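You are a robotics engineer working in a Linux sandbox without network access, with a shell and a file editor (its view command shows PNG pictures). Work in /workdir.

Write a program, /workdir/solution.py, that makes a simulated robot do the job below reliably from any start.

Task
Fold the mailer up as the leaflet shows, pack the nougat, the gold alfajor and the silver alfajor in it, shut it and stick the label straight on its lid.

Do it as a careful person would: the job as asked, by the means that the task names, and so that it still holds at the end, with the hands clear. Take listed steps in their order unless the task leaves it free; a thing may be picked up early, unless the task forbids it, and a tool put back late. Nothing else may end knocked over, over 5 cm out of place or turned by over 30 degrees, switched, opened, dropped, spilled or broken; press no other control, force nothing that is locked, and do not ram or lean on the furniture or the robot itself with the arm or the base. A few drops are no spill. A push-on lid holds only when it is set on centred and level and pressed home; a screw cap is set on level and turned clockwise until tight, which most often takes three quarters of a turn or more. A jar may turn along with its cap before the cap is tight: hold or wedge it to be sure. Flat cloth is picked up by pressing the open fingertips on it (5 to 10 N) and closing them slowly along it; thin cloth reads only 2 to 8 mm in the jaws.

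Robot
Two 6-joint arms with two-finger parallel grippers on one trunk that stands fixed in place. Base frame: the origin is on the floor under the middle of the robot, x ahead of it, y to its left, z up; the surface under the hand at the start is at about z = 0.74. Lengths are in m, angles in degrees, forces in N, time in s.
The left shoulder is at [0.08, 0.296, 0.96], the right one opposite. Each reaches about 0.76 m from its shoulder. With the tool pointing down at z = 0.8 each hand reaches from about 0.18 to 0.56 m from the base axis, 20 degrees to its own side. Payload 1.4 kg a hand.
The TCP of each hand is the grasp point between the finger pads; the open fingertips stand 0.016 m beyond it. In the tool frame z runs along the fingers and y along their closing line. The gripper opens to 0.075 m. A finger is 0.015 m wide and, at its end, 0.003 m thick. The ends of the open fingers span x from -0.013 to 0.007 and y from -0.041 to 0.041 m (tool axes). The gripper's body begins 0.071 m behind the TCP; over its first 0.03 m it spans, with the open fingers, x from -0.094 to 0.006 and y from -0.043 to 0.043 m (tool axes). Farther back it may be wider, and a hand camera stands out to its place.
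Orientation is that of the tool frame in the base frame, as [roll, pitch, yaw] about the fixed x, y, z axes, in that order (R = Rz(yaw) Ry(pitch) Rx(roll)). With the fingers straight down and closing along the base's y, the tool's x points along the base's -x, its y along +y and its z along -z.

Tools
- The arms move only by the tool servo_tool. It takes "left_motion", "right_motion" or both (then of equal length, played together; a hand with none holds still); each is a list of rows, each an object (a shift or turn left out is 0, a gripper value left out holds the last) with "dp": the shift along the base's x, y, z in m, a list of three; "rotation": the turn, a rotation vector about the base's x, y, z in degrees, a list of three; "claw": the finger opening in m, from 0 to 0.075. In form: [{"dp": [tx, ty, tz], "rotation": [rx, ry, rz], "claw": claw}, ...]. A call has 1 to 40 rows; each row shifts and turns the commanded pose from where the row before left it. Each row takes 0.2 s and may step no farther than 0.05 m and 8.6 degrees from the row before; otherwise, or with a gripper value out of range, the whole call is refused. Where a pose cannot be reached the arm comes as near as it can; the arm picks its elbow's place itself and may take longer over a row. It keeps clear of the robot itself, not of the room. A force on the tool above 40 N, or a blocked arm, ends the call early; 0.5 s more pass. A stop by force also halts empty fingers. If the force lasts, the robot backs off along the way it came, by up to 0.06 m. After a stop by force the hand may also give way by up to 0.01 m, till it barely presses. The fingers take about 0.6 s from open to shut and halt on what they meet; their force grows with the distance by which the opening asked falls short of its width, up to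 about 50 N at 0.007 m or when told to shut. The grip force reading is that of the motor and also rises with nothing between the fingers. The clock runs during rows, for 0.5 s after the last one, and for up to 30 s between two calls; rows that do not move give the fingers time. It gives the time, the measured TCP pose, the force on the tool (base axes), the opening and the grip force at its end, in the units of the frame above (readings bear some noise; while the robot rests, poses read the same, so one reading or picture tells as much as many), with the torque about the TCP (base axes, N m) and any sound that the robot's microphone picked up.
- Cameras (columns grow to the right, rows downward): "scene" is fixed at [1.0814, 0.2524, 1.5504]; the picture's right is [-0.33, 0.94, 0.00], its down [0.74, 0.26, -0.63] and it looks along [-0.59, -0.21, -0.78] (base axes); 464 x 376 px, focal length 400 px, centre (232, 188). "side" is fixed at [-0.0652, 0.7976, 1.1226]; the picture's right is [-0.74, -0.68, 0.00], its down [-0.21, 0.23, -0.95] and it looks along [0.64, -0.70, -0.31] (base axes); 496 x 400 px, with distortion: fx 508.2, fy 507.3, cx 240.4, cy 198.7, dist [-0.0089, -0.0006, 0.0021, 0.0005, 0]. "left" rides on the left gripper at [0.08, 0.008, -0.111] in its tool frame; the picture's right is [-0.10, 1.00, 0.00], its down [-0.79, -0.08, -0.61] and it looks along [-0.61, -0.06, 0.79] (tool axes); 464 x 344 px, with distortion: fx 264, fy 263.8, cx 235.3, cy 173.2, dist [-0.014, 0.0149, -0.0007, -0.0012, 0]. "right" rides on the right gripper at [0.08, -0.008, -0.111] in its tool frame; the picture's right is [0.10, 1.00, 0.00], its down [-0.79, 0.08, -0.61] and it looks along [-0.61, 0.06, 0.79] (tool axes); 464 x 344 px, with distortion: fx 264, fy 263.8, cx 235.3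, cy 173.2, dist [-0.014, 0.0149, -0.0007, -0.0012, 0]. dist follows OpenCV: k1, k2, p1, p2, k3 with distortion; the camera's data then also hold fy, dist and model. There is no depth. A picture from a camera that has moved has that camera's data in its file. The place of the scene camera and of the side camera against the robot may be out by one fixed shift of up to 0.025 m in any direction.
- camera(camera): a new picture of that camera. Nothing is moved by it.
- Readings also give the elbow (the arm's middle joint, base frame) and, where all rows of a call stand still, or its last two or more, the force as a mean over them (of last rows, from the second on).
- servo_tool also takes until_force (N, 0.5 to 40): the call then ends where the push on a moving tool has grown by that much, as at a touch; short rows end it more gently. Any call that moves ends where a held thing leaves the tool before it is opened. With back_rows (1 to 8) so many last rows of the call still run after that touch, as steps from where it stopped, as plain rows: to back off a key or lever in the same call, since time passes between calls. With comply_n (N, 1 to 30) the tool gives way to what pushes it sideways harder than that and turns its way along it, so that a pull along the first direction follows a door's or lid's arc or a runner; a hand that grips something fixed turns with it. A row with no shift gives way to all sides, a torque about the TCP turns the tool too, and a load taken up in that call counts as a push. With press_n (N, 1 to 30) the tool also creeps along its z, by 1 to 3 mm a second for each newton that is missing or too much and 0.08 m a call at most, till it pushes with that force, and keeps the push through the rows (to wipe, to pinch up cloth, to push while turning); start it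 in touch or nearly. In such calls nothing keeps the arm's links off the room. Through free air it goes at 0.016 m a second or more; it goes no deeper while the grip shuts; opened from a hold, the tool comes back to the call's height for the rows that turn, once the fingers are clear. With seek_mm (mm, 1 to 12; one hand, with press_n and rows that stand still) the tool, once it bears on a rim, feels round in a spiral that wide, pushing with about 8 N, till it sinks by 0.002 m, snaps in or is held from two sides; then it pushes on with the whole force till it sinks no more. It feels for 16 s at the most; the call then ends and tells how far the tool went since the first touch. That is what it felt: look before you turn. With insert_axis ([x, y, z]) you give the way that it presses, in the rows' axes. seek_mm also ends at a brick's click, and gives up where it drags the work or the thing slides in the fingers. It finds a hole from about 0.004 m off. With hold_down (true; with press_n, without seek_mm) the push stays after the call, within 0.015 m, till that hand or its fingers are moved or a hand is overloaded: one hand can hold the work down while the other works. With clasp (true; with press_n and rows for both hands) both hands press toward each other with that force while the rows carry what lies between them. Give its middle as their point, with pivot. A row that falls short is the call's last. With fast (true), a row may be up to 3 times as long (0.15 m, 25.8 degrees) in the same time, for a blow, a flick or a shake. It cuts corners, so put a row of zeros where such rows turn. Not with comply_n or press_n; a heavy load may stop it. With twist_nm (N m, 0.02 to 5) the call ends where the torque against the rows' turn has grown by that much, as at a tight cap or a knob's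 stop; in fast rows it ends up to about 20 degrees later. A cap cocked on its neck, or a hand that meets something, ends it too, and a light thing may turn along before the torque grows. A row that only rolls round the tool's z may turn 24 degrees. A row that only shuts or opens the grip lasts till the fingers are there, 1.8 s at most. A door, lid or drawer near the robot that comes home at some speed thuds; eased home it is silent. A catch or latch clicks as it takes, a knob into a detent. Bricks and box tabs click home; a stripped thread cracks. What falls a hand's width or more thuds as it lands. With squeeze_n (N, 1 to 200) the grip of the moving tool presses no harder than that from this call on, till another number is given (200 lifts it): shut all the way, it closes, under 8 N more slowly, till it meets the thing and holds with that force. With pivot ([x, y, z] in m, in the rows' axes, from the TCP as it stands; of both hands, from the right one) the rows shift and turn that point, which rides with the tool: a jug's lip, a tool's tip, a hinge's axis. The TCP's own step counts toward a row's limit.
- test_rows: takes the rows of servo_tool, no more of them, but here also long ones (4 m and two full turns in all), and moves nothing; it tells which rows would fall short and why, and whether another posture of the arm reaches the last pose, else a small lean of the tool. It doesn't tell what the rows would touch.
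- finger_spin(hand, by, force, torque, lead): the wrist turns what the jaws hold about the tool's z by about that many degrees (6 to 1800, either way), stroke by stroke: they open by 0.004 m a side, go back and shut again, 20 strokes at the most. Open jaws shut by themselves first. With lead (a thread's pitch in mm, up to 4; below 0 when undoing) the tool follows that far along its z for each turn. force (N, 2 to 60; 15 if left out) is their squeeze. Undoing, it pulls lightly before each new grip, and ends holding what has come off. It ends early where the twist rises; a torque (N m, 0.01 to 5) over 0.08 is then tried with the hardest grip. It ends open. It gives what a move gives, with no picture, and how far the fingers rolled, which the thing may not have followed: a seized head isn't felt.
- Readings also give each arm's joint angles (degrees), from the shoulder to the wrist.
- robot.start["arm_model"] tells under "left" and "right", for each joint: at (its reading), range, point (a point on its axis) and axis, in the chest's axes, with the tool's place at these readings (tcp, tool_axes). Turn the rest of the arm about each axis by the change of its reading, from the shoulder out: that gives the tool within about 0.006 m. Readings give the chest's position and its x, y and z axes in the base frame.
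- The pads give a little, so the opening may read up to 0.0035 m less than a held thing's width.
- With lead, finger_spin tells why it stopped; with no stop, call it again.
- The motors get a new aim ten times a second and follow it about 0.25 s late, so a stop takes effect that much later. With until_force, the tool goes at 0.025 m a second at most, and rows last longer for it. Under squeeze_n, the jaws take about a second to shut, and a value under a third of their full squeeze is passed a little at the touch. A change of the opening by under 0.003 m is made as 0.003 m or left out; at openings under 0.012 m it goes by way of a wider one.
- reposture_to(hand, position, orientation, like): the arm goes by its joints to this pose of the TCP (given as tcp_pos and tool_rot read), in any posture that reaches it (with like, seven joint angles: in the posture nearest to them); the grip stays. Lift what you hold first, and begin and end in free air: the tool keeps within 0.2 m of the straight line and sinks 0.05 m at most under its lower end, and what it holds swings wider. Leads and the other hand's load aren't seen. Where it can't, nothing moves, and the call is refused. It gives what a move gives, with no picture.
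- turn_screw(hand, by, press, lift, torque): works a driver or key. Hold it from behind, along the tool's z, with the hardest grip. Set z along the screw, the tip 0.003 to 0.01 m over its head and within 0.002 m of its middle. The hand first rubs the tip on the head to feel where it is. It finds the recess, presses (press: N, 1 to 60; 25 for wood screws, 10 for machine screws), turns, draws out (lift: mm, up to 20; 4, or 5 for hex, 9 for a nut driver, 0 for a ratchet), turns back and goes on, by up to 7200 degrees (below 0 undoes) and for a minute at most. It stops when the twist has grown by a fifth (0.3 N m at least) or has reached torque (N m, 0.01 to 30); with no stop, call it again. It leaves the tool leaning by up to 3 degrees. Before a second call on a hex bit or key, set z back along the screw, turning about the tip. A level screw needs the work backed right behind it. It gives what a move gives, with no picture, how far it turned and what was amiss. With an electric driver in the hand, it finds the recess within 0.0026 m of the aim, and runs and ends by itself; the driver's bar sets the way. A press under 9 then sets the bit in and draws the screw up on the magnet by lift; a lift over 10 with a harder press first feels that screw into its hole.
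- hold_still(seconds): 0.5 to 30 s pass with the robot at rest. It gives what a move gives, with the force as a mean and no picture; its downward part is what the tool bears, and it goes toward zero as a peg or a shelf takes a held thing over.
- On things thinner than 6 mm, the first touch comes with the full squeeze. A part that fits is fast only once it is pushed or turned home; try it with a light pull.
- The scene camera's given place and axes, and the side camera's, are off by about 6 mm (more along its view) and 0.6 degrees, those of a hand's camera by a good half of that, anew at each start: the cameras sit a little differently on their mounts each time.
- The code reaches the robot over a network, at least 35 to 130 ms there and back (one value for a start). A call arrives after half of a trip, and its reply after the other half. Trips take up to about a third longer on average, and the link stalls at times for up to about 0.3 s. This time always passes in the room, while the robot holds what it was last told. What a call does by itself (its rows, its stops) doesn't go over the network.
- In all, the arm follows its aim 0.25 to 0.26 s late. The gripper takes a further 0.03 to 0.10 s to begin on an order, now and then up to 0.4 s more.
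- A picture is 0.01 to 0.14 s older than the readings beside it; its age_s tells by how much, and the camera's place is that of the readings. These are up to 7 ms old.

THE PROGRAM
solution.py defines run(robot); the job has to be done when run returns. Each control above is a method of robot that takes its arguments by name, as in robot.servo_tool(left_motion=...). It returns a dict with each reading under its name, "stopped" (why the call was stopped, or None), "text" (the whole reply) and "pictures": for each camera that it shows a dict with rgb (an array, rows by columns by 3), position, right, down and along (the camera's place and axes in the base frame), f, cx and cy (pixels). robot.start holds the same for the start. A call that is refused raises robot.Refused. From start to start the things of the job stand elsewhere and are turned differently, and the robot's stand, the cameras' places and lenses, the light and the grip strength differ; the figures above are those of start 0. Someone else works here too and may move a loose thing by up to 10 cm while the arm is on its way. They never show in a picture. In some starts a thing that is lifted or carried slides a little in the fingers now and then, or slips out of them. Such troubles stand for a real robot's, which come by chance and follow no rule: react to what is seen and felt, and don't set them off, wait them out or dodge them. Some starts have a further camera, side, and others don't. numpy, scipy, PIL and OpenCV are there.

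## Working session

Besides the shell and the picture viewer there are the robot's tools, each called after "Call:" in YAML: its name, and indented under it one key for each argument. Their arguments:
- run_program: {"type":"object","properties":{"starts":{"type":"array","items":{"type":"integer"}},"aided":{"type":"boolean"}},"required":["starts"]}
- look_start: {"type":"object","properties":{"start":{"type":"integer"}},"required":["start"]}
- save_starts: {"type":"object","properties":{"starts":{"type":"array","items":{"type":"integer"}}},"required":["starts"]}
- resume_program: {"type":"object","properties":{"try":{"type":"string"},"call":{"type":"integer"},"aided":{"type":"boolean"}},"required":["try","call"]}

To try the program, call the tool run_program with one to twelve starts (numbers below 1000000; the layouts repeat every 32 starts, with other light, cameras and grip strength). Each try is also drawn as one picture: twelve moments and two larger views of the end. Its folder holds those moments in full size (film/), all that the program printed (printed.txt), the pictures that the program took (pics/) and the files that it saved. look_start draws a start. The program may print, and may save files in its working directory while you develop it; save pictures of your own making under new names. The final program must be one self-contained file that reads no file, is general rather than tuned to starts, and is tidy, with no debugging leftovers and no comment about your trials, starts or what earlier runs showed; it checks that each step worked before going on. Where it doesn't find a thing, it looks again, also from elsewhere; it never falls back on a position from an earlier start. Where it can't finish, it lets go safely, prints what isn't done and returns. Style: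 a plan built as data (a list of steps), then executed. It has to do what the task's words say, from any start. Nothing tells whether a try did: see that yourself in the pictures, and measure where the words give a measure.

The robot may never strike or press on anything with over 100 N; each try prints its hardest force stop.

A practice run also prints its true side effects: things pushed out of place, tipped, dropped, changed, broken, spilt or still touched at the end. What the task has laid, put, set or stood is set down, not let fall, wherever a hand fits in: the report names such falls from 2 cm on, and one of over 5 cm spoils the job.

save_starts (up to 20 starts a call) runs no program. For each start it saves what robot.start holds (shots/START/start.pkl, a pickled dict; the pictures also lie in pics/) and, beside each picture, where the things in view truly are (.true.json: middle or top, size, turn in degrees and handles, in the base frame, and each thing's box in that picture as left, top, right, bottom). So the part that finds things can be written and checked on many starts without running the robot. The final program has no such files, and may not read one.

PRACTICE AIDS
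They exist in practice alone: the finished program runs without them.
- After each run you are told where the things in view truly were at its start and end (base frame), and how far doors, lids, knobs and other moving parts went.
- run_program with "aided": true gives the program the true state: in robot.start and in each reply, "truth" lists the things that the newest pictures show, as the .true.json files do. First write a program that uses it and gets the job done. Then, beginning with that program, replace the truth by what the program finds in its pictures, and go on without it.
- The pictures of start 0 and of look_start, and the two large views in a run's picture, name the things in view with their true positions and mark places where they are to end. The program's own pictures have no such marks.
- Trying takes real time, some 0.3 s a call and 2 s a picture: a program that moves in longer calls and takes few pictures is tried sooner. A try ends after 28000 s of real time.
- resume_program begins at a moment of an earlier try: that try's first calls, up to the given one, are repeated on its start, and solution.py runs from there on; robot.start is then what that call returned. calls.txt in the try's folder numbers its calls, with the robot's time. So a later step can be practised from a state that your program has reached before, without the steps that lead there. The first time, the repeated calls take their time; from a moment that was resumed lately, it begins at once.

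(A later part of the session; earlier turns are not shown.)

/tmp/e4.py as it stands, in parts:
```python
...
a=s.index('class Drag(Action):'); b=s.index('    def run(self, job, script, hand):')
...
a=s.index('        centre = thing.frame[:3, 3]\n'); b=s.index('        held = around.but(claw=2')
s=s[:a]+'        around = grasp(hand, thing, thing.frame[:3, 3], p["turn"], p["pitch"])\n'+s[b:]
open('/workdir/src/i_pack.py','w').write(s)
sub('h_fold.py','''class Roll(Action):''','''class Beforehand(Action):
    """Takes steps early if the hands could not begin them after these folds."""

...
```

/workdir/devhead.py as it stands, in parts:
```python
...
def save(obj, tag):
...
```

Call:
run_program:
  starts: [1132,1093,1045,1046,1047,1048,1049,1050,1051,1053,1054,1055]

```text
start 1132: the program ran to its end; ended at 1343 s after 740 calls; force stops 1, the hardest at 40 N; side effects: none; picture: runs/089_start1132/film.png
truly, at the start (base frame, m): mailer middle [0.449, 0.216, 0.741], turned -83.0 degrees; nougat middle [0.664, 0.409, 0.748], turned -147.0 degrees; mailer inside top [0.453, 0.217, 0.743], turned -83.0 degrees; gold alfajor middle [0.392, -0.115, 0.749], turned 49.0 degrees; silver alfajor middle [0.335, -0.265, 0.749], turned -153.0 degrees; label middle [0.475, -0.126, 0.815], turned -78.0 degrees; label feeder middle [0.515, -0.118, 0.777], turned -78.0 degrees; mailer right inner wall middle [0.475, 0.019, 0.741], turned to 0.0 degrees (shut 90.0, open 0.0); mailer right front ear middle [0.374, 0.102, 0.741], turned to -0.0 degrees (shut 90.0, open 0.0); mailer front wall middle [0.36, 0.205, 0.741], turned to -0.0 degrees (shut 90.0, open 0.0); mailer left front ear middle [0.348, 0.308, 0.741], turned to -0.0 degrees (shut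 90.0, open 0.0); mailer right wall top middle [0.47, 0.058, 0.741], turned to 0.0 degrees (shut 90.0, open 0.0); mailer right outer wall middle [0.465, 0.097, 0.741], turned to -0.0 degrees (shut 90.0, open 0.0); mailer left outer wall middle [0.434, 0.335, 0.741], turned to -0.0 degrees (shut 90.0, open 0.0); mailer left wall top middle [0.429, 0.375, 0.741], turned to 0.0 degrees (shut 90.0, open 0.0); mailer left inner wall middle [0.424, 0.414, 0.741], turned to 0.0 degrees (shut 90.0, open 0.0)
truly, at the end (base frame, m): mailer middle [0.419, 0.028, 0.741], turned -96.0 degrees; nougat middle [0.409, -0.014, 0.751], turned 166.0 degrees; mailer inside top [0.423, 0.028, 0.743], turned -96.0 degrees; gold alfajor middle [0.42, 0.046, 0.752], turned 38.0 degrees; silver alfajor middle [0.418, 0.045, 0.77], turned -104.0 degrees; label middle [0.414, 0.012, 0.814], turned -98.0 degrees; steel spout middle [0.291, -0.575, 0.764], turned -90.0 degrees; soda charger middle [0.4, -0.555, 0.78], turned -90.0 degrees; mailer left wall top middle [0.428, 0.108, 0.815], turned to 89.9 degrees (shut 90.0, open 0.0); mailer left front ear middle [0.397, 0.111, 0.777], turned to 89.5 degrees (shut 90.0, open 0.0); mailer left outer wall middle [0.428, 0.111, 0.778], turned to 89.6 degrees (shut 90.0, open 0.0); mailer left lid wing middle [0.429, 0.1, 0.785], turned to 89.2 degrees (shut 90.0, open 0.0); white filler sleeve middle [0.4, -0.61, 0.779], turned -90.0 degrees; mailer left inner wall middle [0.427, 0.104, 0.779], turned to 89.5 degrees (shut 90.0, open 0.0); dip tube middle [0.4, -0.665, 0.839], turned -90.0 degrees; red trigger middle [0.325, -0.645, 0.769], turned -90.0 degrees
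truly, parts that move: mailer right inner wall turns from 90 (shut) to 0 (open) degrees: 0 at the start, 0 to 120.2 on the way, 91.8 at the end; mailer right front ear turns from 90 (shut) to 0 (open) degrees: -0 at the start, -3.2 to 140.9 on the way, 89.5 at the end; mailer front wall turns from 90 (shut) to 0 (open) degrees: -0 at the start, -0 to 137.2 on the way, 89.3 at the end; mailer left front ear turns from 90 (shut) to 0 (open) degrees: -0 at the start, -3.2 to 140.9 on the way, 89.5 at the end; mailer right wall top turns from 90 (shut) to 0 (open) degrees: 0 at the start, -0.4 to 90.8 on the way, 87.6 at the end; mailer right outer wall turns from 90 (shut) to 0 (open) degrees: -0 at the start, -0.2 to 90.3 on the way, 89.6 at the end; mailer left outer wall turns from 90 (shut) to 0 (open) degrees: -0 at the start, -0 to 90 on the way, 89.6 at the end; mailer left wall top turns from 90 (shut) to 0 (open) degrees: 0 at the start, 0 to 99 on the way, 89.9 at the end

start 1093: the program ran to its end; ended at 1266 s after 680 calls; force stops 0; side effects: none; picture: runs/089_start1093/film.png
truly, at the start (base frame, m): mailer middle [0.375, 0.137, 0.741], turned -84.0 degrees; nougat middle [0.694, 0.323, 0.748], turned 86.0 degrees; mailer inside top [0.379, 0.137, 0.743], turned -84.0 degrees; gold alfajor middle [0.313, -0.131, 0.749], turned 95.0 degrees; silver alfajor middle [0.425, -0.28, 0.749], turned -57.0 degrees; label middle [0.455, -0.136, 0.815], turned -109.0 degrees; mailer front wall middle [0.285, 0.128, 0.741], turned to -0.0 degrees (shut 90.0, open 0.0); mailer right inner wall middle [0.394, -0.061, 0.741], turned to 0.0 degrees (shut 90.0, open 0.0); mailer right front ear middle [0.297, 0.025, 0.741], turned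 to -0.0 degrees (shut 90.0, open 0.0); mailer left front ear middle [0.276, 0.232, 0.741], turned to -0.0 degrees (shut 90.0, open 0.0); mailer right wall top middle [0.391, -0.022, 0.741], turned to 0.0 degrees (shut 90.0, open 0.0); mailer right outer wall middle [0.387, 0.017, 0.741], turned to -0.0 degrees (shut 90.0, open 0.0); mailer left outer wall middle [0.364, 0.256, 0.741], turned to -0.0 degrees (shut 90.0, open 0.0); label feeder middle [0.493, -0.149, 0.777], turned -109.0 degrees; mailer back wall middle [0.465, 0.146, 0.741], turned to -0.0 degrees (shut 90.0, open 0.0); mailer left wall top middle [0.36, 0.296, 0.741], turned to 0.0 degrees (shut 90.0, open 0.0)
truly, at the end (base frame, m): mailer middle [0.449, 0.029, 0.741], turned -93.0 degrees; nougat middle [0.446, -0.008, 0.751], turned -4.0 degrees; gold alfajor middle [0.465, 0.05, 0.752], turned -3.0 degrees; silver alfajor middle [0.461, 0.049, 0.77], turned -34.0 degrees; label middle [0.44, 0.01, 0.814], turned -93.0 degrees; soda charger middle [0.4, -0.605, 0.78], turned -90.0 degrees; steel spout middle [0.291, -0.625, 0.764], turned -90.0 degrees; mailer left wall top middle [0.453, 0.109, 0.815], turned to 89.6 degrees (shut 90.0, open 0.0); mailer left front ear middle [0.423, 0.11, 0.777], turned to 89.5 degrees (shut 90.0, open 0.0); mailer left outer wall middle [0.453, 0.112, 0.778], turned to 89.6 degrees (shut 90.0, open 0.0); mailer left inner wall middle [0.453, 0.105, 0.779], turned to 89.8 degrees (shut 90.0, open 0.0); mailer left lid wing middle [0.455, 0.101, 0.785], turned to 89.2 degrees (shut 90.0, open 0.0); label feeder middle [0.493, -0.149, 0.777], turned -109.0 degrees; mailer left back ear middle [0.482, 0.107, 0.776], turned to 89.5 degrees (shut 90.0, open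 0.0); white filler sleeve middle [0.4, -0.66, 0.779], turned -90.0 degrees; drying block middle [0.355, -0.66, 0.76], turned -90.0 degrees
truly, parts that move: mailer front wall turns from 90 (shut) to 0 (open) degrees: -0 at the start, -0 to 137 on the way, 89.3 at the end; mailer right inner wall turns from 90 (shut) to 0 (open) degrees: 0 at the start, 0 to 121.3 on the way, 88.3 at the end; mailer right front ear turns from 90 (shut) to 0 (open) degrees: -0 at the start, -2.9 to 141.1 on the way, 89.5 at the end; mailer left front ear turns from 90 (shut) to 0 (open) degrees: -0 at the start, -2.9 to 140.4 on the way, 89.5 at the end; mailer right wall top turns from 90 (shut) to 0 (open) degrees: 0 at the start, -0.3 to 94.1 on the way, 91.2 at the end; mailer right outer wall turns from 90 (shut) to 0 (open) degrees: -0 at the start, -2 to 90.4 on the way, 89.6 at the end; mailer left outer wall turns from 90 (shut) to 0 (open) degrees: -0 at the start, -0.1 to 90.1 on the way, 89.6 at the end; mailer back wall turns from 90 (shut) to 0 (open) degrees: -0 at the start, -0.5 to 91.1 on the way, 91 at the end

start 1045: the program ran to its end; ended at 1241 s after 679 calls; force stops 1, the hardest at 40 N; side effects: none; picture: runs/089_start1045/film.png
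truly, at the start (base frame, m): mailer middle [0.389, 0.141, 0.741], turned -81.0 degrees; nougat middle [0.506, 0.378, 0.748], turned -137.0 degrees; mailer inside top [0.393, 0.141, 0.743], turned -81.0 degrees; gold alfajor middle [0.318, -0.111, 0.749], turned 126.0 degrees; silver alfajor middle [0.412, -0.214, 0.749], turned 103.0 degrees; label middle [0.495, -0.212, 0.815], turned -98.0 degrees; mailer left outer wall middle [0.37, 0.259, 0.741], turned to -0.0 degrees (shut 90.0, open 0.0); mailer left wall top middle [0.364, 0.299, 0.741], turned to 0.0 degrees (shut 90.0, open 0.0); mailer left front ear middle [0.285, 0.229, 0.741], turned to -0.0 degrees (shut 90.0, open 0.0); mailer left back ear middle [0.461, 0.258, 0.741], turned to 0.0 degrees (shut 90.0, open 0.0); mailer left inner wall middle [0.358, 0.337, 0.741], turned to 0.0 degrees (shut 90.0, open 0.0); mailer front wall middle [0.3, 0.126, 0.741], turned to -0.0 degrees (shut 90.0, open 0.0); mailer back wall middle [0.479, 0.155, 0.741], turned to -0.0 degrees (shut 90.0, open 0.0); mailer left lid wing middle [0.55, 0.267, 0.741], turned to 0.0 degrees (shut 90.0, open 0.0); steel spout middle [0.291, -0.625, 0.764], turned -90.0 degrees; soda charger middle [0.4, -0.605, 0.78], turned -90.0 degrees
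truly, at the end (base frame, m): mailer middle [0.41, 0.007, 0.741], turned -93.0 degrees; nougat middle [0.408, -0.034, 0.751], turned 171.0 degrees; mailer inside top [0.414, 0.007, 0.743], turned -93.0 degrees; gold alfajor middle [0.416, 0.026, 0.752], turned 68.0 degrees; silver alfajor middle [0.416, 0.027, 0.77], turned 107.0 degrees; label middle [0.42, -0.014, 0.814], turned -93.0 degrees; steel spout middle [0.291, -0.625, 0.764], turned -90.0 degrees; soda charger middle [0.4, -0.605, 0.78], turned -90.0 degrees; mailer left wall top middle [0.414, 0.087, 0.815], turned to 83.6 degrees (shut 90.0, open 0.0); mailer left front ear middle [0.384, 0.088, 0.777], turned to 89.5 degrees (shut 90.0, open 0.0); mailer left outer wall middle [0.414, 0.09, 0.778], turned to 89.7 degrees (shut 90.0, open 0.0); mailer right wall top middle [0.406, -0.073, 0.814], turned to 90.7 degrees (shut 90.0, open 0.0); mailer left inner wall middle [0.414, 0.083, 0.779], turned to 95.8 degrees (shut 90.0, open 0.0); mailer left lid wing middle [0.416, 0.079, 0.785], turned to 89.2 degrees (shut 90.0, open 0.0); mailer right front ear middle [0.376, -0.072, 0.777], turned to 89.5 degrees (shut 90.0, open 0.0); label feeder middle [0.536, -0.218, 0.777], turned -98.0 degrees
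truly, parts that move: mailer left outer wall turns from 90 (shut) to 0 (open) degrees: -0 at the start, -0 to 90.3 on the way, 89.7 at the end; mailer left wall top turns from 90 (shut) to 0 (open) degrees: 0 at the start, 0 to 98.5 on the way, 83.6 at the end; mailer left front ear turns from 90 (shut) to 0 (open) degrees: -0 at the start, -5.1 to 140.5 on the way, 89.5 at the end; mailer left back ear turns from 90 (shut) to 0 (open) degrees: 0 at the start, 0 to 142 on the way, 89.5 at the end; mailer left inner wall turns from 90 (shut) to 0 (open) degrees: 0 at the start, 0 to 109.6 on the way, 95.8 at the end; mailer front wall turns from 90 (shut) to 0 (open) degrees: -0 at the start, -0 to 138.6 on the way, 89.3 at the end; mailer back wall turns from 90 (shut) to 0 (open) degrees: -0 at the start, -0.4 to 91 on the way, 91 at the end; mailer left lid wing turns from 90 (shut) to 0 (open) degrees: 0 at the start, -1.4 to 123.7 on the way, 89.2 at the end

start 1046: the program ran to its end; ended at 1276 s after 681 calls; force stops 0; side effects: none; picture: runs/089_start1046/film.png
truly, at the start (base frame, m): mailer middle [0.374, 0.069, 0.741], turned -98.0 degrees; nougat middle [0.532, 0.27, 0.748], turned -6.0 degrees; mailer inside top [0.378, 0.069, 0.743], turned -98.0 degrees; gold alfajor middle [0.347, -0.328, 0.749], turned -133.0 degrees; silver alfajor middle [0.531, -0.203, 0.749], turned -132.0 degrees; label middle [0.453, -0.353, 0.815], turned -89.0 degrees; mailer right inner wall middle [0.346, -0.128, 0.741], turned to 0.0 degrees (shut 90.0, open 0.0); mailer right wall top middle [0.352, -0.089, 0.741], turned to 0.0 degrees (shut 90.0, open 0.0); mailer front wall middle [0.285, 0.082, 0.741], turned to -0.0 degrees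 (shut 90.0, open 0.0); mailer left front ear middle [0.3, 0.185, 0.741], turned to -0.0 degrees (shut 90.0, open 0.0); mailer right outer wall middle [0.357, -0.049, 0.741], turned to -0.0 degrees (shut 90.0, open 0.0); mailer left outer wall middle [0.391, 0.188, 0.741], turned to -0.0 degrees (shut 90.0, open 0.0); label feeder middle [0.493, -0.353, 0.777], turned -89.0 degrees; mailer left wall top middle [0.396, 0.228, 0.741], turned to 0.0 degrees (shut 90.0, open 0.0); mailer right front ear middle [0.271, -0.021, 0.741], turned to -0.0 degrees (shut 90.0, open 0.0); mailer right back ear middle [0.448, -0.046, 0.741], turned to 0.0 degrees (shut 90.0, open 0.0)
truly, at the end (base frame, m): mailer middle [0.429, 0.022, 0.741], turned -90.0 degrees; nougat middle [0.434, -0.019, 0.751], turned -5.0 degrees; mailer inside top [0.433, 0.022, 0.743], turned -90.0 degrees; gold alfajor middle [0.431, 0.042, 0.752], turned -82.0 degrees; silver alfajor middle [0.43, 0.043, 0.77], turned -121.0 degrees; label middle [0.428, 0.001, 0.814], turned -90.0 degrees; label feeder middle [0.494, -0.353, 0.777], turned -89.0 degrees; mailer left wall top middle [0.429, 0.102, 0.815], turned to 89.7 degrees (shut 90.0, open 0.0); mailer left front ear middle [0.398, 0.102, 0.777], turned to 89.5 degrees (shut 90.0, open 0.0); mailer right wall top middle [0.429, -0.058, 0.815], turned to 90.3 degrees (shut 90.0, open 0.0); mailer left outer wall middle [0.429, 0.105, 0.778], turned to 89.6 degrees (shut 90.0, open 0.0); mailer right front ear middle [0.399, -0.058, 0.777], turned to 89.5 degrees (shut 90.0, open 0.0); mailer left inner wall middle [0.429, 0.098, 0.779], turned to 89.7 degrees (shut 90.0, open 0.0); mailer left lid wing middle [0.431, 0.094, 0.785], turned to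 89.2 degrees (shut 90.0, open 0.0); mailer right outer wall middle [0.429, -0.062, 0.778], turned to 89.6 degrees (shut 90.0, open 0.0); mailer right inner wall middle [0.429, -0.055, 0.779], turned to 89.1 degrees (shut 90.0, open 0.0)
truly, parts that move: mailer right inner wall turns from 90 (shut) to 0 (open) degrees: 0 at the start, -0.1 to 114.5 on the way, 89.1 at the end; mailer right wall top turns from 90 (shut) to 0 (open) degrees: 0 at the start, -0.5 to 92.2 on the way, 90.3 at the end; mailer front wall turns from 90 (shut) to 0 (open) degrees: -0 at the start, -0 to 138.2 on the way, 89.3 at the end; mailer left front ear turns from 90 (shut) to 0 (open) degrees: -0 at the start, -4.6 to 139.5 on the way, 89.5 at the end; mailer right outer wall turns from 90 (shut) to 0 (open) degrees: -0 at the start, -1.1 to 90.3 on the way, 89.6 at the end; mailer left outer wall turns from 90 (shut) to 0 (open) degrees: -0 at the start, -0.1 to 90.3 on the way, 89.6 at the end; mailer left wall top turns from 90 (shut) to 0 (open) degrees: 0 at the start, 0 to 98.6 on the way, 89.7 at the end; mailer right front ear turns from 90 (shut) to 0 (open) degrees: -0 at the start, -4.6 to 141.7 on the way, 89.5 at the end

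start 1047: the program ran to its end; ended at 1244 s after 633 calls; force stops 0; side effects: none; picture: runs/089_start1047/film.png
truly, at the start (base frame, m): mailer middle [0.327, 0.048, 0.741], turned -93.0 degrees; nougat middle [0.598, 0.192, 0.748], turned 104.0 degrees; mailer inside top [0.331, 0.048, 0.743], turned -93.0 degrees; gold alfajor middle [0.266, -0.229, 0.749], turned -15.0 degrees; silver alfajor middle [0.409, -0.44, 0.749], turned -127.0 degrees; label middle [0.36, -0.267, 0.815], turned -71.0 degrees; label feeder middle [0.398, -0.254, 0.777], turned -71.0 degrees; mailer left outer wall middle [0.333, 0.168, 0.741], turned to -0.0 degrees (shut 90.0, open 0.0); mailer front wall middle [0.237, 0.052, 0.741], turned to -0.0 degrees (shut 90.0, open 0.0); mailer back wall middle [0.418, 0.044, 0.741], turned to -0.0 degrees (shut 90.0, open 0.0); mailer left front ear middle [0.243, 0.156, 0.741], turned to -0.0 degrees (shut 90.0, open 0.0); mailer left back ear middle [0.421, 0.148, 0.741], turned to 0.0 degrees (shut 90.0, open 0.0); mailer left wall top middle [0.335, 0.208, 0.741], turned to 0.0 degrees (shut 90.0, open 0.0); mailer right inner wall middle [0.318, -0.151, 0.741], turned to 0.0 degrees (shut 90.0, open 0.0); mailer left inner wall middle [0.336, 0.247, 0.741], turned to 0.0 degrees (shut 90.0, open 0.0); mailer right outer wall middle [0.322, -0.072, 0.741], turned to -0.0 degrees (shut 90.0, open 0.0)
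truly, at the end (base frame, m): mailer middle [0.47, 0.001, 0.741], turned -92.0 degrees; nougat middle [0.474, -0.038, 0.751], turned 175.0 degrees; mailer inside top [0.474, 0.001, 0.743], turned -92.0 degrees; gold alfajor middle [0.471, 0.023, 0.752], turned -87.0 degrees; silver alfajor middle [0.468, 0.02, 0.77], turned -133.0 degrees; label middle [0.469, -0.02, 0.814], turned -95.0 degrees; label feeder middle [0.398, -0.254, 0.777], turned -72.0 degrees; mailer right wall top middle [0.467, -0.079, 0.815], turned to 76.1 degrees (shut 90.0, open 0.0); mailer left wall top middle [0.473, 0.081, 0.815], turned to 89.5 degrees (shut 90.0, open 0.0); mailer right front ear middle [0.436, -0.078, 0.777], turned to 89.5 degrees (shut 90.0, open 0.0); mailer left front ear middle [0.443, 0.082, 0.777], turned to 89.5 degrees (shut 90.0, open 0.0); mailer right outer wall middle [0.466, -0.082, 0.778], turned to 89.8 degrees (shut 90.0, open 0.0); mailer right inner wall middle [0.467, -0.075, 0.78], turned to 103.2 degrees (shut 90.0, open 0.0); mailer right lid wing middle [0.469, -0.071, 0.785], turned to 89.2 degrees (shut 90.0, open 0.0); mailer left outer wall middle [0.473, 0.085, 0.778], turned to 89.6 degrees (shut 90.0, open 0.0); mailer left inner wall middle [0.473, 0.077, 0.779], turned to 90.0 degrees (shut 90.0, open 0.0)
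truly, parts that move: mailer left outer wall turns from 90 (shut) to 0 (open) degrees: -0 at the start, -0.8 to 90.3 on the way, 89.6 at the end; mailer front wall turns from 90 (shut) to 0 (open) degrees: -0 at the start, -0 to 138.2 on the way, 89.3 at the end; mailer back wall turns from 90 (shut) to 0 (open) degrees: -0 at the start, -0.5 to 91 on the way, 91 at the end; mailer left front ear turns from 90 (shut) to 0 (open) degrees: -0 at the start, -4.6 to 140.1 on the way, 89.5 at the end; mailer left back ear turns from 90 (shut) to 0 (open) degrees: 0 at the start, 0 to 140.8 on the way, 89.5 at the end; mailer left wall top turns from 90 (shut) to 0 (open) degrees: 0 at the start, 0 to 99.3 on the way, 89.5 at the end; mailer right inner wall turns from 90 (shut) to 0 (open) degrees: 0 at the start, 0 to 120.8 on the way, 103.2 at the end; mailer left inner wall turns from 90 (shut) to 0 (open) degrees: 0 at the start, 0 to 110.9 on the way, 90 at the end

start 1048: the program ran to its end; ended at 1316 s after 720 calls; force stops 0; side effects: none; picture: runs/089_start1048/film.png
truly, at the start (base frame, m): mailer middle [0.422, 0.068, 0.741], turned -68.0 degrees; nougat middle [0.505, 0.338, 0.748], turned -120.0 degrees; mailer inside top [0.426, 0.069, 0.743], turned -68.0 degrees; gold alfajor middle [0.363, -0.21, 0.749], turned 10.0 degrees; silver alfajor middle [0.452, -0.371, 0.749], turned -89.0 degrees; label middle [0.476, -0.239, 0.815], turned -107.0 degrees; mailer left front ear middle [0.301, 0.131, 0.741], turned to -0.0 degrees (shut 90.0, open 0.0); mailer front wall middle [0.338, 0.034, 0.741], turned to -0.0 degrees (shut 90.0, open 0.0); mailer left outer wall middle [0.377, 0.179, 0.741], turned to -0.0 degrees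 (shut 90.0, open 0.0); mailer left wall top middle [0.363, 0.216, 0.741], turned to 0.0 degrees (shut 90.0, open 0.0); mailer left inner wall middle [0.348, 0.252, 0.741], turned to 0.0 degrees (shut 90.0, open 0.0); mailer right front ear middle [0.378, -0.062, 0.741], turned to -0.0 degrees (shut 90.0, open 0.0); mailer left back ear middle [0.466, 0.197, 0.741], turned to 0.0 degrees (shut 90.0, open 0.0); mailer back wall middle [0.506, 0.101, 0.741], turned to -0.0 degrees (shut 90.0, open 0.0); mailer right outer wall middle [0.467, -0.044, 0.741], turned to -0.0 degrees (shut 90.0, open 0.0); mailer right wall top middle [0.481, -0.081, 0.741], turned to 0.0 degrees (shut 90.0, open 0.0)
truly, at the end (base frame, m): mailer middle [0.431, 0.001, 0.741], turned -91.0 degrees; nougat middle [0.435, -0.041, 0.751], turned 175.0 degrees; mailer inside top [0.435, 0.001, 0.743], turned -91.0 degrees; gold alfajor middle [0.436, 0.019, 0.752], turned -61.0 degrees; silver alfajor middle [0.434, 0.019, 0.77], turned -169.0 degrees; label middle [0.433, -0.014, 0.814], turned -93.0 degrees; label feeder middle [0.515, -0.251, 0.777], turned -107.0 degrees; mailer left wall top middle [0.433, 0.081, 0.815], turned to 90.1 degrees (shut 90.0, open 0.0); mailer right wall top middle [0.43, -0.079, 0.815], turned to 87.7 degrees (shut 90.0, open 0.0); mailer left front ear middle [0.402, 0.082, 0.777], turned to 89.5 degrees (shut 90.0, open 0.0); mailer right front ear middle [0.4, -0.078, 0.777], turned to 89.5 degrees (shut 90.0, open 0.0); mailer left outer wall middle [0.433, 0.085, 0.778], turned to 89.6 degrees (shut 90.0, open 0.0); mailer right outer wall middle [0.43, -0.082, 0.778], turned to 89.6 degrees (shut 90.0, open 0.0); soda charger middle [0.4, -0.655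, 0.78], turned -90.0 degrees; mailer left inner wall middle [0.433, 0.078, 0.779], turned to 89.3 degrees (shut 90.0, open 0.0); mailer left lid wing middle [0.435, 0.074, 0.785], turned to 89.2 degrees (shut 90.0, open 0.0)
truly, parts that move: mailer left front ear turns from 90 (shut) to 0 (open) degrees: -0 at the start, -4 to 140.6 on the way, 89.5 at the end; mailer front wall turns from 90 (shut) to 0 (open) degrees: -0 at the start, -0 to 137.8 on the way, 89.3 at the end; mailer left outer wall turns from 90 (shut) to 0 (open) degrees: -0 at the start, -0 to 90.3 on the way, 89.6 at the end; mailer left wall top turns from 90 (shut) to 0 (open) degrees: 0 at the start, 0 to 99.3 on the way, 90.1 at the end; mailer left inner wall turns from 90 (shut) to 0 (open) degrees: 0 at the start, 0 to 110.7 on the way, 89.3 at the end; mailer right front ear turns from 90 (shut) to 0 (open) degrees: -0 at the start, -4 to 141.3 on the way, 89.5 at the end; mailer left back ear turns from 90 (shut) to 0 (open) degrees: 0 at the start, 0 to 141.4 on the way, 89.5 at the end; mailer back wall turns from 90 (shut) to 0 (open) degrees: -0 at the start, -0.5 to 91 on the way, 91 at the end

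start 1049: the program ran to its end; ended at 1418 s after 748 calls; force stops 0; side effects: none; picture: runs/089_start1049/film.png
truly, at the start (base frame, m): mailer middle [0.445, 0.123, 0.741], turned -103.0 degrees; nougat middle [0.623, 0.349, 0.748], turned 5.0 degrees; mailer inside top [0.449, 0.122, 0.743], turned -103.0 degrees; gold alfajor middle [0.339, -0.178, 0.749], turned 89.0 degrees; silver alfajor middle [0.463, -0.38, 0.749], turned -162.0 degrees; label middle [0.536, -0.152, 0.815], turned -89.0 degrees; mailer right inner wall middle [0.4, -0.071, 0.741], turned to 0.0 degrees (shut 90.0, open 0.0); mailer right wall top middle [0.409, -0.033, 0.741], turned to 0.0 degrees (shut 90.0, open 0.0); mailer right front ear middle [0.335, 0.042, 0.741], turned to -0.0 degrees (shut 90.0, open 0.0); mailer right outer wall middle [0.418, 0.006, 0.741], turned to -0.0 degrees (shut 90.0, open 0.0); mailer right back ear middle [0.508, 0.002, 0.741], turned to 0.0 degrees (shut 90.0, open 0.0); mailer left inner wall middle [0.491, 0.317, 0.741], turned to 0.0 degrees (shut 90.0, open 0.0); label feeder middle [0.576, -0.151, 0.777], turned -89.0 degrees; mailer left front ear middle [0.382, 0.245, 0.741], turned to -0.0 degrees (shut 90.0, open 0.0); mailer left wall top middle [0.482, 0.279, 0.741], turned to 0.0 degrees (shut 90.0, open 0.0); mailer front wall middle [0.357, 0.144, 0.741], turned to -0.0 degrees (shut 90.0, open 0.0)
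truly, at the end (base frame, m): mailer middle [0.431, 0.007, 0.741], turned -88.0 degrees; nougat middle [0.434, -0.03, 0.751], turned -4.0 degrees; mailer inside top [0.435, 0.007, 0.743], turned -88.0 degrees; gold alfajor middle [0.434, 0.03, 0.752], turned 33.0 degrees; silver alfajor middle [0.433, 0.03, 0.77], turned 159.0 degrees; label middle [0.431, -0.01, 0.814], turned -89.0 degrees; mailer left wall top middle [0.428, 0.088, 0.814], turned to 91.6 degrees (shut 90.0, open 0.0); mailer left front ear middle [0.398, 0.087, 0.777], turned to 89.5 degrees (shut 90.0, open 0.0); mailer right wall top middle [0.433, -0.073, 0.815], turned to 87.4 degrees (shut 90.0, open 0.0); mailer left outer wall middle [0.428, 0.091, 0.778], turned to 89.6 degrees (shut 90.0, open 0.0); mailer left inner wall middle [0.429, 0.084, 0.778], turned to 87.8 degrees (shut 90.0, open 0.0); mailer left lid wing middle [0.431, 0.08, 0.785], turned to 89.2 degrees (shut 90.0, open 0.0); mailer right front ear middle [0.403, -0.074, 0.777], turned to 89.5 degrees (shut 90.0, open 0.0); mailer right outer wall middle [0.433, -0.076, 0.778], turned to 89.6 degrees (shut 90.0, open 0.0); mailer left back ear middle [0.458, 0.088, 0.776], turned to 89.5 degrees (shut 90.0, open 0.0); steel spout middle [0.341, -0.675, 0.764], turned -90.0 degrees
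truly, parts that move: mailer right inner wall turns from 90 (shut) to 0 (open) degrees: 0 at the start, 0 to 120.9 on the way, 92.1 at the end; mailer right wall top turns from 90 (shut) to 0 (open) degrees: 0 at the start, -0.6 to 91 on the way, 87.4 at the end; mailer right front ear turns from 90 (shut) to 0 (open) degrees: -0 at the start, -3.2 to 141.5 on the way, 89.5 at the end; mailer right outer wall turns from 90 (shut) to 0 (open) degrees: -0 at the start, -1.5 to 90.4 on the way, 89.6 at the end; mailer right back ear turns from 90 (shut) to 0 (open) degrees: 0 at the start, 0 to 141.7 on the way, 89.5 at the end; mailer left inner wall turns from 90 (shut) to 0 (open) degrees: 0 at the start, 0 to 105.1 on the way, 87.8 at the end; mailer left front ear turns from 90 (shut) to 0 (open) degrees: -0 at the start, -3.2 to 140.5 on the way, 89.5 at the end; mailer left wall top turns from 90 (shut) to 0 (open) degrees: 0 at the start, 0 to 99.1 on the way, 91.6 at the end

start 1050: the program ran to its end; ended at 1323 s after 690 calls; force stops 0; side effects: none; picture: runs/089_start1050/film.png
truly, at the start (base frame, m): mailer middle [0.378, -0.025, 0.741], turned -88.0 degrees; nougat middle [0.663, 0.164, 0.748], turned -3.0 degrees; mailer inside top [0.382, -0.025, 0.743], turned -88.0 degrees; gold alfajor middle [0.507, -0.224, 0.749], turned 39.0 degrees; silver alfajor middle [0.401, -0.293, 0.749], turned -174.0 degrees; label middle [0.413, -0.413, 0.815], turned -82.0 degrees; mailer left front ear middle [0.285, 0.076, 0.741], turned to -0.0 degrees (shut 90.0, open 0.0); mailer right inner wall middle [0.384, -0.224, 0.741], turned to 0.0 degrees (shut 90.0, open 0.0); mailer right wall top middle [0.383, -0.185, 0.741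], turned to 0.0 degrees (shut 90.0, open 0.0); mailer front wall middle [0.288, -0.028, 0.741], turned to -0.0 degrees (shut 90.0, open 0.0); mailer right front ear middle [0.292, -0.132, 0.741], turned to -0.0 degrees (shut 90.0, open 0.0); mailer right outer wall middle [0.381, -0.145, 0.741], turned to -0.0 degrees (shut 90.0, open 0.0); mailer left outer wall middle [0.374, 0.095, 0.741], turned to -0.0 degrees (shut 90.0, open 0.0); mailer left wall top middle [0.373, 0.135, 0.741], turned to 0.0 degrees (shut 90.0, open 0.0); mailer left inner wall middle [0.372, 0.174, 0.741], turned to 0.0 degrees (shut 90.0, open 0.0); label feeder middle [0.453, -0.407, 0.777], turned -82.0 degrees
truly, at the end (base frame, m): mailer middle [0.428, 0.005, 0.741], turned -91.0 degrees; nougat middle [0.421, -0.031, 0.751], turned -4.0 degrees; mailer inside top [0.432, 0.005, 0.743], turned -91.0 degrees; gold alfajor middle [0.434, 0.027, 0.752], turned 30.0 degrees; silver alfajor middle [0.43, 0.028, 0.77], turned -101.0 degrees; label middle [0.433, -0.009, 0.814], turned -91.0 degrees; label feeder middle [0.453, -0.407, 0.777], turned -82.0 degrees; mailer right wall top middle [0.425, -0.075, 0.815], turned to 82.2 degrees (shut 90.0, open 0.0); mailer left wall top middle [0.43, 0.085, 0.815], turned to 89.9 degrees (shut 90.0, open 0.0); mailer right front ear middle [0.395, -0.074, 0.777], turned to 89.5 degrees (shut 90.0, open 0.0); mailer left front ear middle [0.399, 0.086, 0.777], turned to 89.5 degrees (shut 90.0, open 0.0); mailer right outer wall middle [0.425, -0.078, 0.778], turned to 89.7 degrees (shut 90.0, open 0.0); mailer right inner wall middle [0.426, -0.071, 0.78], turned to 97.2 degrees (shut 90.0, open 0.0); mailer right lid wing middle [0.428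, -0.067, 0.785], turned to 89.2 degrees (shut 90.0, open 0.0); mailer left outer wall middle [0.43, 0.089, 0.778], turned to 89.6 degrees (shut 90.0, open 0.0); mailer left inner wall middle [0.43, 0.082, 0.779], turned to 89.5 degrees (shut 90.0, open 0.0)
truly, parts that move: mailer left front ear turns from 90 (shut) to 0 (open) degrees: -0 at the start, -4.7 to 139.7 on the way, 89.5 at the end; mailer right inner wall turns from 90 (shut) to 0 (open) degrees: 0 at the start, 0 to 122.3 on the way, 97.2 at the end; mailer right wall top turns from 90 (shut) to 0 (open) degrees: 0 at the start, -0.2 to 86.2 on the way, 82.2 at the end; mailer front wall turns from 90 (shut) to 0 (open) degrees: -0 at the start, -0 to 138.3 on the way, 89.3 at the end; mailer right front ear turns from 90 (shut) to 0 (open) degrees: -0 at the start, -4.7 to 140.5 on the way, 89.5 at the end; mailer right outer wall turns from 90 (shut) to 0 (open) degrees: -0 at the start, -2.6 to 90.4 on the way, 89.7 at the end; mailer left outer wall turns from 90 (shut) to 0 (open) degrees: -0 at the start, -0 to 90.3 on the way, 89.6 at the end; mailer left wall top turns from 90 (shut) to 0 (open) degrees: 0 at the start, -0.1 to 98.2 on the way, 89.9 at the end

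start 1051: the program ran to its end; ended at 1336 s after 706 calls; force stops 0; side effects: none; picture: runs/089_start1051/film.png
truly, at the start (base frame, m): mailer middle [0.429, 0.095, 0.741], turned -100.0 degrees; nougat middle [0.636, 0.274, 0.748], turned -107.0 degrees; mailer inside top [0.433, 0.094, 0.743], turned -100.0 degrees; gold alfajor middle [0.37, -0.239, 0.749], turned 115.0 degrees; silver alfajor middle [0.588, -0.135, 0.749], turned -43.0 degrees; label middle [0.478, -0.348, 0.815], turned -71.0 degrees; mailer front wall middle [0.34, 0.11, 0.741], turned to -0.0 degrees (shut 90.0, open 0.0); mailer left front ear middle [0.358, 0.212, 0.741], turned to -0.0 degrees (shut 90.0, open 0.0); mailer right front ear middle [0.324, 0.007, 0.741], turned to -0.0 degrees (shut 90.0, open 0.0); mailer left outer wall middle [0.449, 0.213, 0.741], turned to -0.0 degrees (shut 90.0, open 0.0); mailer right inner wall middle [0.396, -0.101, 0.741], turned to 0.0 degrees (shut 90.0, open 0.0); mailer right outer wall middle [0.409, -0.023, 0.741], turned to -0.0 degrees (shut 90.0, open 0.0); mailer right wall top middle [0.402, -0.063, 0.741], turned to 0.0 degrees (shut 90.0, open 0.0); mailer left wall top middle [0.456, 0.253, 0.741], turned to 0.0 degrees (shut 90.0, open 0.0); mailer back wall middle [0.518, 0.08, 0.741], turned to -0.0 degrees (shut 90.0, open 0.0); mailer left inner wall middle [0.462, 0.291, 0.741], turned to 0.0 degrees (shut 90.0, open 0.0)
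truly, at the end (base frame, m): mailer middle [0.435, 0.009, 0.741], turned -91.0 degrees; nougat middle [0.439, -0.026, 0.751], turned 178.0 degrees; mailer inside top [0.439, 0.009, 0.743], turned -91.0 degrees; gold alfajor middle [0.438, 0.031, 0.752], turned 78.0 degrees; silver alfajor middle [0.44, 0.029, 0.77], turned -73.0 degrees; label middle [0.444, -0.01, 0.814], turned -94.0 degrees; label feeder middle [0.516, -0.334, 0.777], turned -71.0 degrees; mailer left wall top middle [0.436, 0.089, 0.815], turned to 90.2 degrees (shut 90.0, open 0.0); mailer left front ear middle [0.406, 0.09, 0.777], turned to 89.5 degrees (shut 90.0, open 0.0); mailer right wall top middle [0.433, -0.071, 0.815], turned to 86.3 degrees (shut 90.0, open 0.0); mailer right front ear middle [0.402, -0.07, 0.777], turned to 89.5 degrees (shut 90.0, open 0.0); mailer left outer wall middle [0.436, 0.093, 0.778], turned to 89.6 degrees (shut 90.0, open 0.0); mailer left inner wall middle [0.436, 0.086, 0.779], turned to 89.2 degrees (shut 90.0, open 0.0); mailer left lid wing middle [0.438, 0.081, 0.785], turned to 89.2 degrees (shut 90.0, open 0.0); mailer right outer wall middle [0.433, -0.074, 0.778], turned to 89.6 degrees (shut 90.0, open 0.0); mailer right inner wall middle [0.433, -0.067, 0.779], turned to 93.2 degrees (shut 90.0, open 0.0)
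truly, parts that move: mailer front wall turns from 90 (shut) to 0 (open) degrees: -0 at the start, -0 to 138.6 on the way, 89.3 at the end; mailer left front ear turns from 90 (shut) to 0 (open) degrees: -0 at the start, -5.2 to 140.2 on the way, 89.5 at the end; mailer right front ear turns from 90 (shut) to 0 (open) degrees: -0 at the start, -5.2 to 141.6 on the way, 89.5 at the end; mailer left outer wall turns from 90 (shut) to 0 (open) degrees: -0 at the start, -0 to 90.3 on the way, 89.6 at the end; mailer right inner wall turns from 90 (shut) to 0 (open) degrees: 0 at the start, -0.1 to 120.5 on the way, 93.2 at the end; mailer right outer wall turns from 90 (shut) to 0 (open) degrees: -0 at the start, -1.3 to 90.4 on the way, 89.6 at the end; mailer right wall top turns from 90 (shut) to 0 (open) degrees: 0 at the start, -0.4 to 91.1 on the way, 86.3 at the end; mailer left wall top turns from 90 (shut) to 0 (open) degrees: 0 at the start, -0.1 to 98.8 on the way, 90.2 at the end

start 1053: the program ran to its end; ended at 1404 s after 765 calls; force stops 1, the hardest at 40 N; side effects: none; picture: runs/089_start1053/film.png
truly, at the start (base frame, m): mailer middle [0.374, 0.032, 0.741], turned -76.0 degrees; nougat middle [0.697, 0.188, 0.748], turned -164.0 degrees; mailer inside top [0.378, 0.033, 0.743], turned -76.0 degrees; gold alfajor middle [0.336, -0.422, 0.749], turned -115.0 degrees; silver alfajor middle [0.284, -0.185, 0.749], turned 59.0 degrees; label middle [0.435, -0.279, 0.815], turned -66.0 degrees; mailer front wall middle [0.287, 0.011, 0.741], turned to -0.0 degrees (shut 90.0, open 0.0); mailer left front ear middle [0.263, 0.112, 0.741], turned to -0.0 degrees (shut 90.0, open 0.0); mailer left outer wall middle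 [0.346, 0.149, 0.741], turned to -0.0 degrees (shut 90.0, open 0.0); label feeder middle [0.473, -0.263, 0.777], turned -66.0 degrees; mailer right front ear middle [0.313, -0.09, 0.741], turned to -0.0 degrees (shut 90.0, open 0.0); mailer left wall top middle [0.336, 0.188, 0.741], turned to 0.0 degrees (shut 90.0, open 0.0); mailer right inner wall middle [0.422, -0.161, 0.741], turned to 0.0 degrees (shut 90.0, open 0.0); mailer right wall top middle [0.412, -0.123, 0.741], turned to 0.0 degrees (shut 90.0, open 0.0); mailer left inner wall middle [0.327, 0.226, 0.741], turned to 0.0 degrees (shut 90.0, open 0.0); mailer right outer wall middle [0.403, -0.084, 0.741], turned to -0.0 degrees (shut 90.0, open 0.0)
truly, at the end (base frame, m): mailer middle [0.429, -0.004, 0.741], turned -93.0 degrees; nougat middle [0.426, -0.043, 0.751], turned 172.0 degrees; mailer inside top [0.433, -0.004, 0.743], turned -93.0 degrees; gold alfajor middle [0.435, 0.018, 0.752], turned -168.0 degrees; silver alfajor middle [0.433, 0.02, 0.77], turned -45.0 degrees; label middle [0.431, -0.02, 0.814], turned -96.0 degrees; label feeder middle [0.472, -0.263, 0.777], turned -66.0 degrees; mailer left wall top middle [0.434, 0.077, 0.815], turned to 89.4 degrees (shut 90.0, open 0.0); mailer right wall top middle [0.424, -0.084, 0.815], turned to 90.2 degrees (shut 90.0, open 0.0); mailer left front ear middle [0.403, 0.078, 0.777], turned to 89.5 degrees (shut 90.0, open 0.0); mailer right front ear middle [0.394, -0.082, 0.777], turned to 89.5 degrees (shut 90.0, open 0.0); mailer left outer wall middle [0.434, 0.08, 0.778], turned to 89.6 degrees (shut 90.0, open 0.0); mailer right outer wall middle [0.424, -0.087, 0.778], turned to 89.6 degrees (shut 90.0, open 0.0); mailer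 left inner wall middle [0.433, 0.073, 0.779], turned to 90.1 degrees (shut 90.0, open 0.0); mailer left lid wing middle [0.435, 0.069, 0.785], turned to 89.2 degrees (shut 90.0, open 0.0); mailer right inner wall middle [0.425, -0.08, 0.779], turned to 89.2 degrees (shut 90.0, open 0.0)
truly, parts that move: mailer front wall turns from 90 (shut) to 0 (open) degrees: -0 at the start, -0 to 138.4 on the way, 89.3 at the end; mailer left front ear turns from 90 (shut) to 0 (open) degrees: -0 at the start, -4.8 to 140.3 on the way, 89.5 at the end; mailer left outer wall turns from 90 (shut) to 0 (open) degrees: -0 at the start, -0.1 to 90.3 on the way, 89.6 at the end; mailer right front ear turns from 90 (shut) to 0 (open) degrees: -0 at the start, -4.8 to 140.8 on the way, 89.5 at the end; mailer left wall top turns from 90 (shut) to 0 (open) degrees: 0 at the start, -0.1 to 98 on the way, 89.4 at the end; mailer right inner wall turns from 90 (shut) to 0 (open) degrees: 0 at the start, 0 to 113.8 on the way, 89.2 at the end; mailer right wall top turns from 90 (shut) to 0 (open) degrees: 0 at the start, -0.2 to 91.3 on the way, 90.2 at the end; mailer left inner wall turns from 90 (shut) to 0 (open) degrees: 0 at the start, -0.1 to 110.9 on the way, 90.1 at the end

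start 1054: the program ran to its end; ended at 1429 s after 776 calls; force stops 1, the hardest at 40 N; side effects: none; picture: runs/089_start1054/film.png
truly, at the start (base frame, m): mailer middle [0.463, -0.04, 0.741], turned -62.0 degrees; nougat middle [0.772, 0.15, 0.748], turned 73.0 degrees; mailer inside top [0.467, -0.038, 0.743], turned -62.0 degrees; gold alfajor middle [0.402, -0.321, 0.749], turned -95.0 degrees; silver alfajor middle [0.513, -0.478, 0.749], turned 34.0 degrees; label middle [0.563, -0.32, 0.815], turned -107.0 degrees; mailer left front ear middle [0.336, 0.01, 0.741], turned to -0.0 degrees (shut 90.0, open 0.0); mailer front wall middle [0.384, -0.082, 0.741], turned to -0.0 degrees (shut 90.0, open 0.0); mailer left outer wall middle [0.407, 0.066, 0.741], turned to -0.0 degrees (shut 90.0, open 0.0); mailer left wall top middle [0.388, 0.101, 0.741], turned to 0.0 degrees (shut 90.0, open 0.0); mailer right front ear middle [0.434, -0.174, 0.741], turned to -0.0 degrees (shut 90.0, open 0.0); mailer left inner wall middle [0.37, 0.136, 0.741], turned to 0.0 degrees (shut 90.0, open 0.0); mailer left back ear middle [0.493, 0.094, 0.741], turned to 0.0 degrees (shut 90.0, open 0.0); mailer right outer wall middle [0.52, -0.146, 0.741], turned to -0.0 degrees (shut 90.0, open 0.0); mailer right wall top middle [0.539, -0.181, 0.741], turned to 0.0 degrees (shut 90.0, open 0.0); mailer right inner wall middle [0.557, -0.216, 0.741], turned to 0.0 degrees (shut 90.0, open 0.0)
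truly, at the end (base frame, m): mailer middle [0.428, -0.004, 0.741], turned -95.0 degrees; nougat middle [0.427, -0.045, 0.751], turned 172.0 degrees; mailer inside top [0.432, -0.004, 0.743], turned -95.0 degrees; gold alfajor middle [0.434, 0.015, 0.752], turned -153.0 degrees; silver alfajor middle [0.437, 0.015, 0.77], turned -35.0 degrees; label middle [0.428, -0.02, 0.814], turned -94.0 degrees; mailer right wall top middle [0.422, -0.084, 0.815], turned to 86.9 degrees (shut 90.0, open 0.0); mailer left wall top middle [0.435, 0.076, 0.815], turned to 89.2 degrees (shut 90.0, open 0.0); mailer left front ear middle [0.404, 0.079, 0.777], turned to 89.5 degrees (shut 90.0, open 0.0); mailer right front ear middle [0.391, -0.081, 0.777], turned to 89.5 degrees (shut 90.0, open 0.0); mailer right outer wall middle [0.421, -0.087, 0.778], turned to 89.6 degrees (shut 90.0, open 0.0); mailer left outer wall middle [0.435, 0.08, 0.778], turned to 89.6 degrees (shut 90.0, open 0.0); mailer right inner wall middle [0.422, -0.08, 0.779], turned to 92.6 degrees (shut 90.0, open 0.0); mailer right lid wing middle [0.424, -0.076, 0.785], turned to 89.2 degrees (shut 90.0, open 0.0); mailer left inner wall middle [0.434, 0.072, 0.779], turned to 90.2 degrees (shut 90.0, open 0.0); mailer left lid wing middle [0.436, 0.068, 0.785], turned to 89.2 degrees (shut 90.0, open 0.0)
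truly, parts that move: mailer left front ear turns from 90 (shut) to 0 (open) degrees: -0 at the start, -3.5 to 140.1 on the way, 89.5 at the end; mailer front wall turns from 90 (shut) to 0 (open) degrees: -0 at the start, -0 to 137.5 on the way, 89.3 at the end; mailer left outer wall turns from 90 (shut) to 0 (open) degrees: -0 at the start, -0 to 90.3 on the way, 89.6 at the end; mailer left wall top turns from 90 (shut) to 0 (open) degrees: 0 at the start, -0.2 to 98.1 on the way, 89.2 at the end; mailer right front ear turns from 90 (shut) to 0 (open) degrees: -0 at the start, -3.5 to 141.5 on the way, 89.5 at the end; mailer left inner wall turns from 90 (shut) to 0 (open) degrees: 0 at the start, -0.1 to 110.9 on the way, 90.2 at the end; mailer left back ear turns from 90 (shut) to 0 (open) degrees: 0 at the start, 0 to 141.2 on the way, 89.5 at the end; mailer right outer wall turns from 90 (shut) to 0 (open) degrees: -0 at the start, -0.1 to 90.4 on the way, 89.6 at the end

start 1055: the program ran to its end; ended at 1445 s after 803 calls; force stops 0; side effects: none; picture: runs/089_start1055/film.png
truly, at the start (base frame, m): mailer middle [0.434, 0.032, 0.741], turned -57.0 degrees; nougat middle [0.73, 0.266, 0.748], turned 61.0 degrees; mailer inside top [0.437, 0.034, 0.743], turned -57.0 degrees; gold alfajor middle [0.428, -0.188, 0.749], turned 112.0 degrees; silver alfajor middle [0.538, -0.401, 0.749], turned -139.0 degrees; label middle [0.533, -0.27, 0.815], turned -90.0 degrees; mailer left front ear middle [0.302, 0.07, 0.741], turned to -0.0 degrees (shut 90.0, open 0.0); mailer left outer wall middle [0.368, 0.132, 0.741], turned to -0.0 degrees (shut 90.0, open 0.0); steel spout middle [0.341, -0.675, 0.764], turned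 -90.0 degrees; mailer left wall top middle [0.346, 0.166, 0.741], turned to 0.0 degrees (shut 90.0, open 0.0); mailer left inner wall middle [0.324, 0.198, 0.741], turned to 0.0 degrees (shut 90.0, open 0.0); soda charger middle [0.45, -0.655, 0.78], turned -90.0 degrees; mailer front wall middle [0.359, -0.018, 0.741], turned to -0.0 degrees (shut 90.0, open 0.0); mailer left back ear middle [0.451, 0.168, 0.741], turned to 0.0 degrees (shut 90.0, open 0.0); red trigger middle [0.375, -0.745, 0.769], turned -90.0 degrees; dip tube middle [0.45, -0.765, 0.839], turned -90.0 degrees
truly, at the end (base frame, m): mailer middle [0.414, -0.015, 0.741], turned -96.0 degrees; nougat middle [0.412, -0.053, 0.751], turned -11.0 degrees; mailer inside top [0.418, -0.016, 0.743], turned -96.0 degrees; gold alfajor middle [0.424, 0.005, 0.752], turned 77.0 degrees; silver alfajor middle [0.425, 0.006, 0.77], turned -172.0 degrees; label middle [0.405, -0.033, 0.814], turned -97.0 degrees; mailer right wall top middle [0.405, -0.095, 0.815], turned to 87.4 degrees (shut 90.0, open 0.0); mailer left wall top middle [0.422, 0.064, 0.815], turned to 89.7 degrees (shut 90.0, open 0.0); mailer left front ear middle [0.392, 0.067, 0.777], turned to 89.5 degrees (shut 90.0, open 0.0); mailer right front ear middle [0.375, -0.092, 0.777], turned to 89.5 degrees (shut 90.0, open 0.0); mailer right outer wall middle [0.405, -0.098, 0.778], turned to 89.6 degrees (shut 90.0, open 0.0); mailer left outer wall middle [0.422, 0.068, 0.778], turned to 89.6 degrees (shut 90.0, open 0.0); mailer right inner wall middle [0.406, -0.092, 0.779], turned to 92.4 degrees (shut 90.0, open 0.0); mailer right lid wing middle [0.408, -0.088, 0.785], turned to 88.8 degrees (shut 90.0, open 0.0); mailer left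 inner wall middle [0.422, 0.061, 0.779], turned to 89.8 degrees (shut 90.0, open 0.0); mailer left lid wing middle [0.423, 0.056, 0.785], turned to 89.2 degrees (shut 90.0, open 0.0)
truly, parts that move: mailer left front ear turns from 90 (shut) to 0 (open) degrees: -0 at the start, -4.4 to 140 on the way, 89.5 at the end; mailer left outer wall turns from 90 (shut) to 0 (open) degrees: -0 at the start, -0.1 to 90.3 on the way, 89.6 at the end; mailer left wall top turns from 90 (shut) to 0 (open) degrees: 0 at the start, 0 to 99.1 on the way, 89.7 at the end; mailer left inner wall turns from 90 (shut) to 0 (open) degrees: 0 at the start, 0 to 111 on the way, 89.8 at the end; mailer front wall turns from 90 (shut) to 0 (open) degrees: -0 at the start, -0 to 138.1 on the way, 89.3 at the end; mailer left back ear turns from 90 (shut) to 0 (open) degrees: 0 at the start, 0 to 141.3 on the way, 89.5 at the end; mailer back wall turns from 90 (shut) to 0 (open) degrees: -0 at the start, -0.5 to 91 on the way, 91 at the end; mailer right front ear turns from 90 (shut) to 0 (open) degrees: -0 at the start, -4.4 to 140.3 on the way, 89.5 at the end
```

```bash
cd /workdir; cmp solution.py /tmp/final_v4.py && cmp solution.py runs/089_start1055/solution.py && echo same; grep -n "trace\|#dev\|show_" solution.py; grep -n "open(\|print(\|pickle\|truth" solution.py; cat runs/089_*/printed.txt | wc -c; python3 - <<'E'
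from PIL import Image, ImageDraw
import glob
runs=sorted(glob.glob('runs/089_start*'))
M=Image.new('RGB',(4*400,3*340))
for k,r in enumerate(runs):
    f=sorted(glob.glob(r+'/film/*'))[-1]
    c=Image.open(f).convert('RGB').crop((200,90,480,328)).resize((400,340),Image.LANCZOS)
    ImageDraw.Draw(c).text((4,4),r[-4:],fill='yellow'); M.paste(c,((k%4)*400,(k//4)*340))
M.save('v/a.png')
M=Image.new('RGB',(4*400,3*300))
for k,r in enumerate(runs):
    fs=sorted(glob.glob(r+'/pics/*.png'))[-2:]
    f=[x for x in fs if 'left' in x][0]
    c=Image.open(f).convert('RGB').resize((400,300),Image.LANCZOS)
    ImageDraw.Draw(c).text((4,4),r[-4:],fill='yellow'); M.paste(c,((k%4)*400,(k//4)*300))
M.save('v/b.png')
E
```

```text
same
41:    return cv2.Rodrigues(np.ascontiguousarray(r))[0].ravel() if np.trace(r) < 2.99 else \
2859:            print(f"The label lies {abs(askew):.0f} degrees askew.")
2957:        print(f"Stopped, as {trouble}. Not done: {'; '.join(name for name, _ in stages)}.")
2961:        print(f"The hands are not parked, as {trouble}.")
0
```

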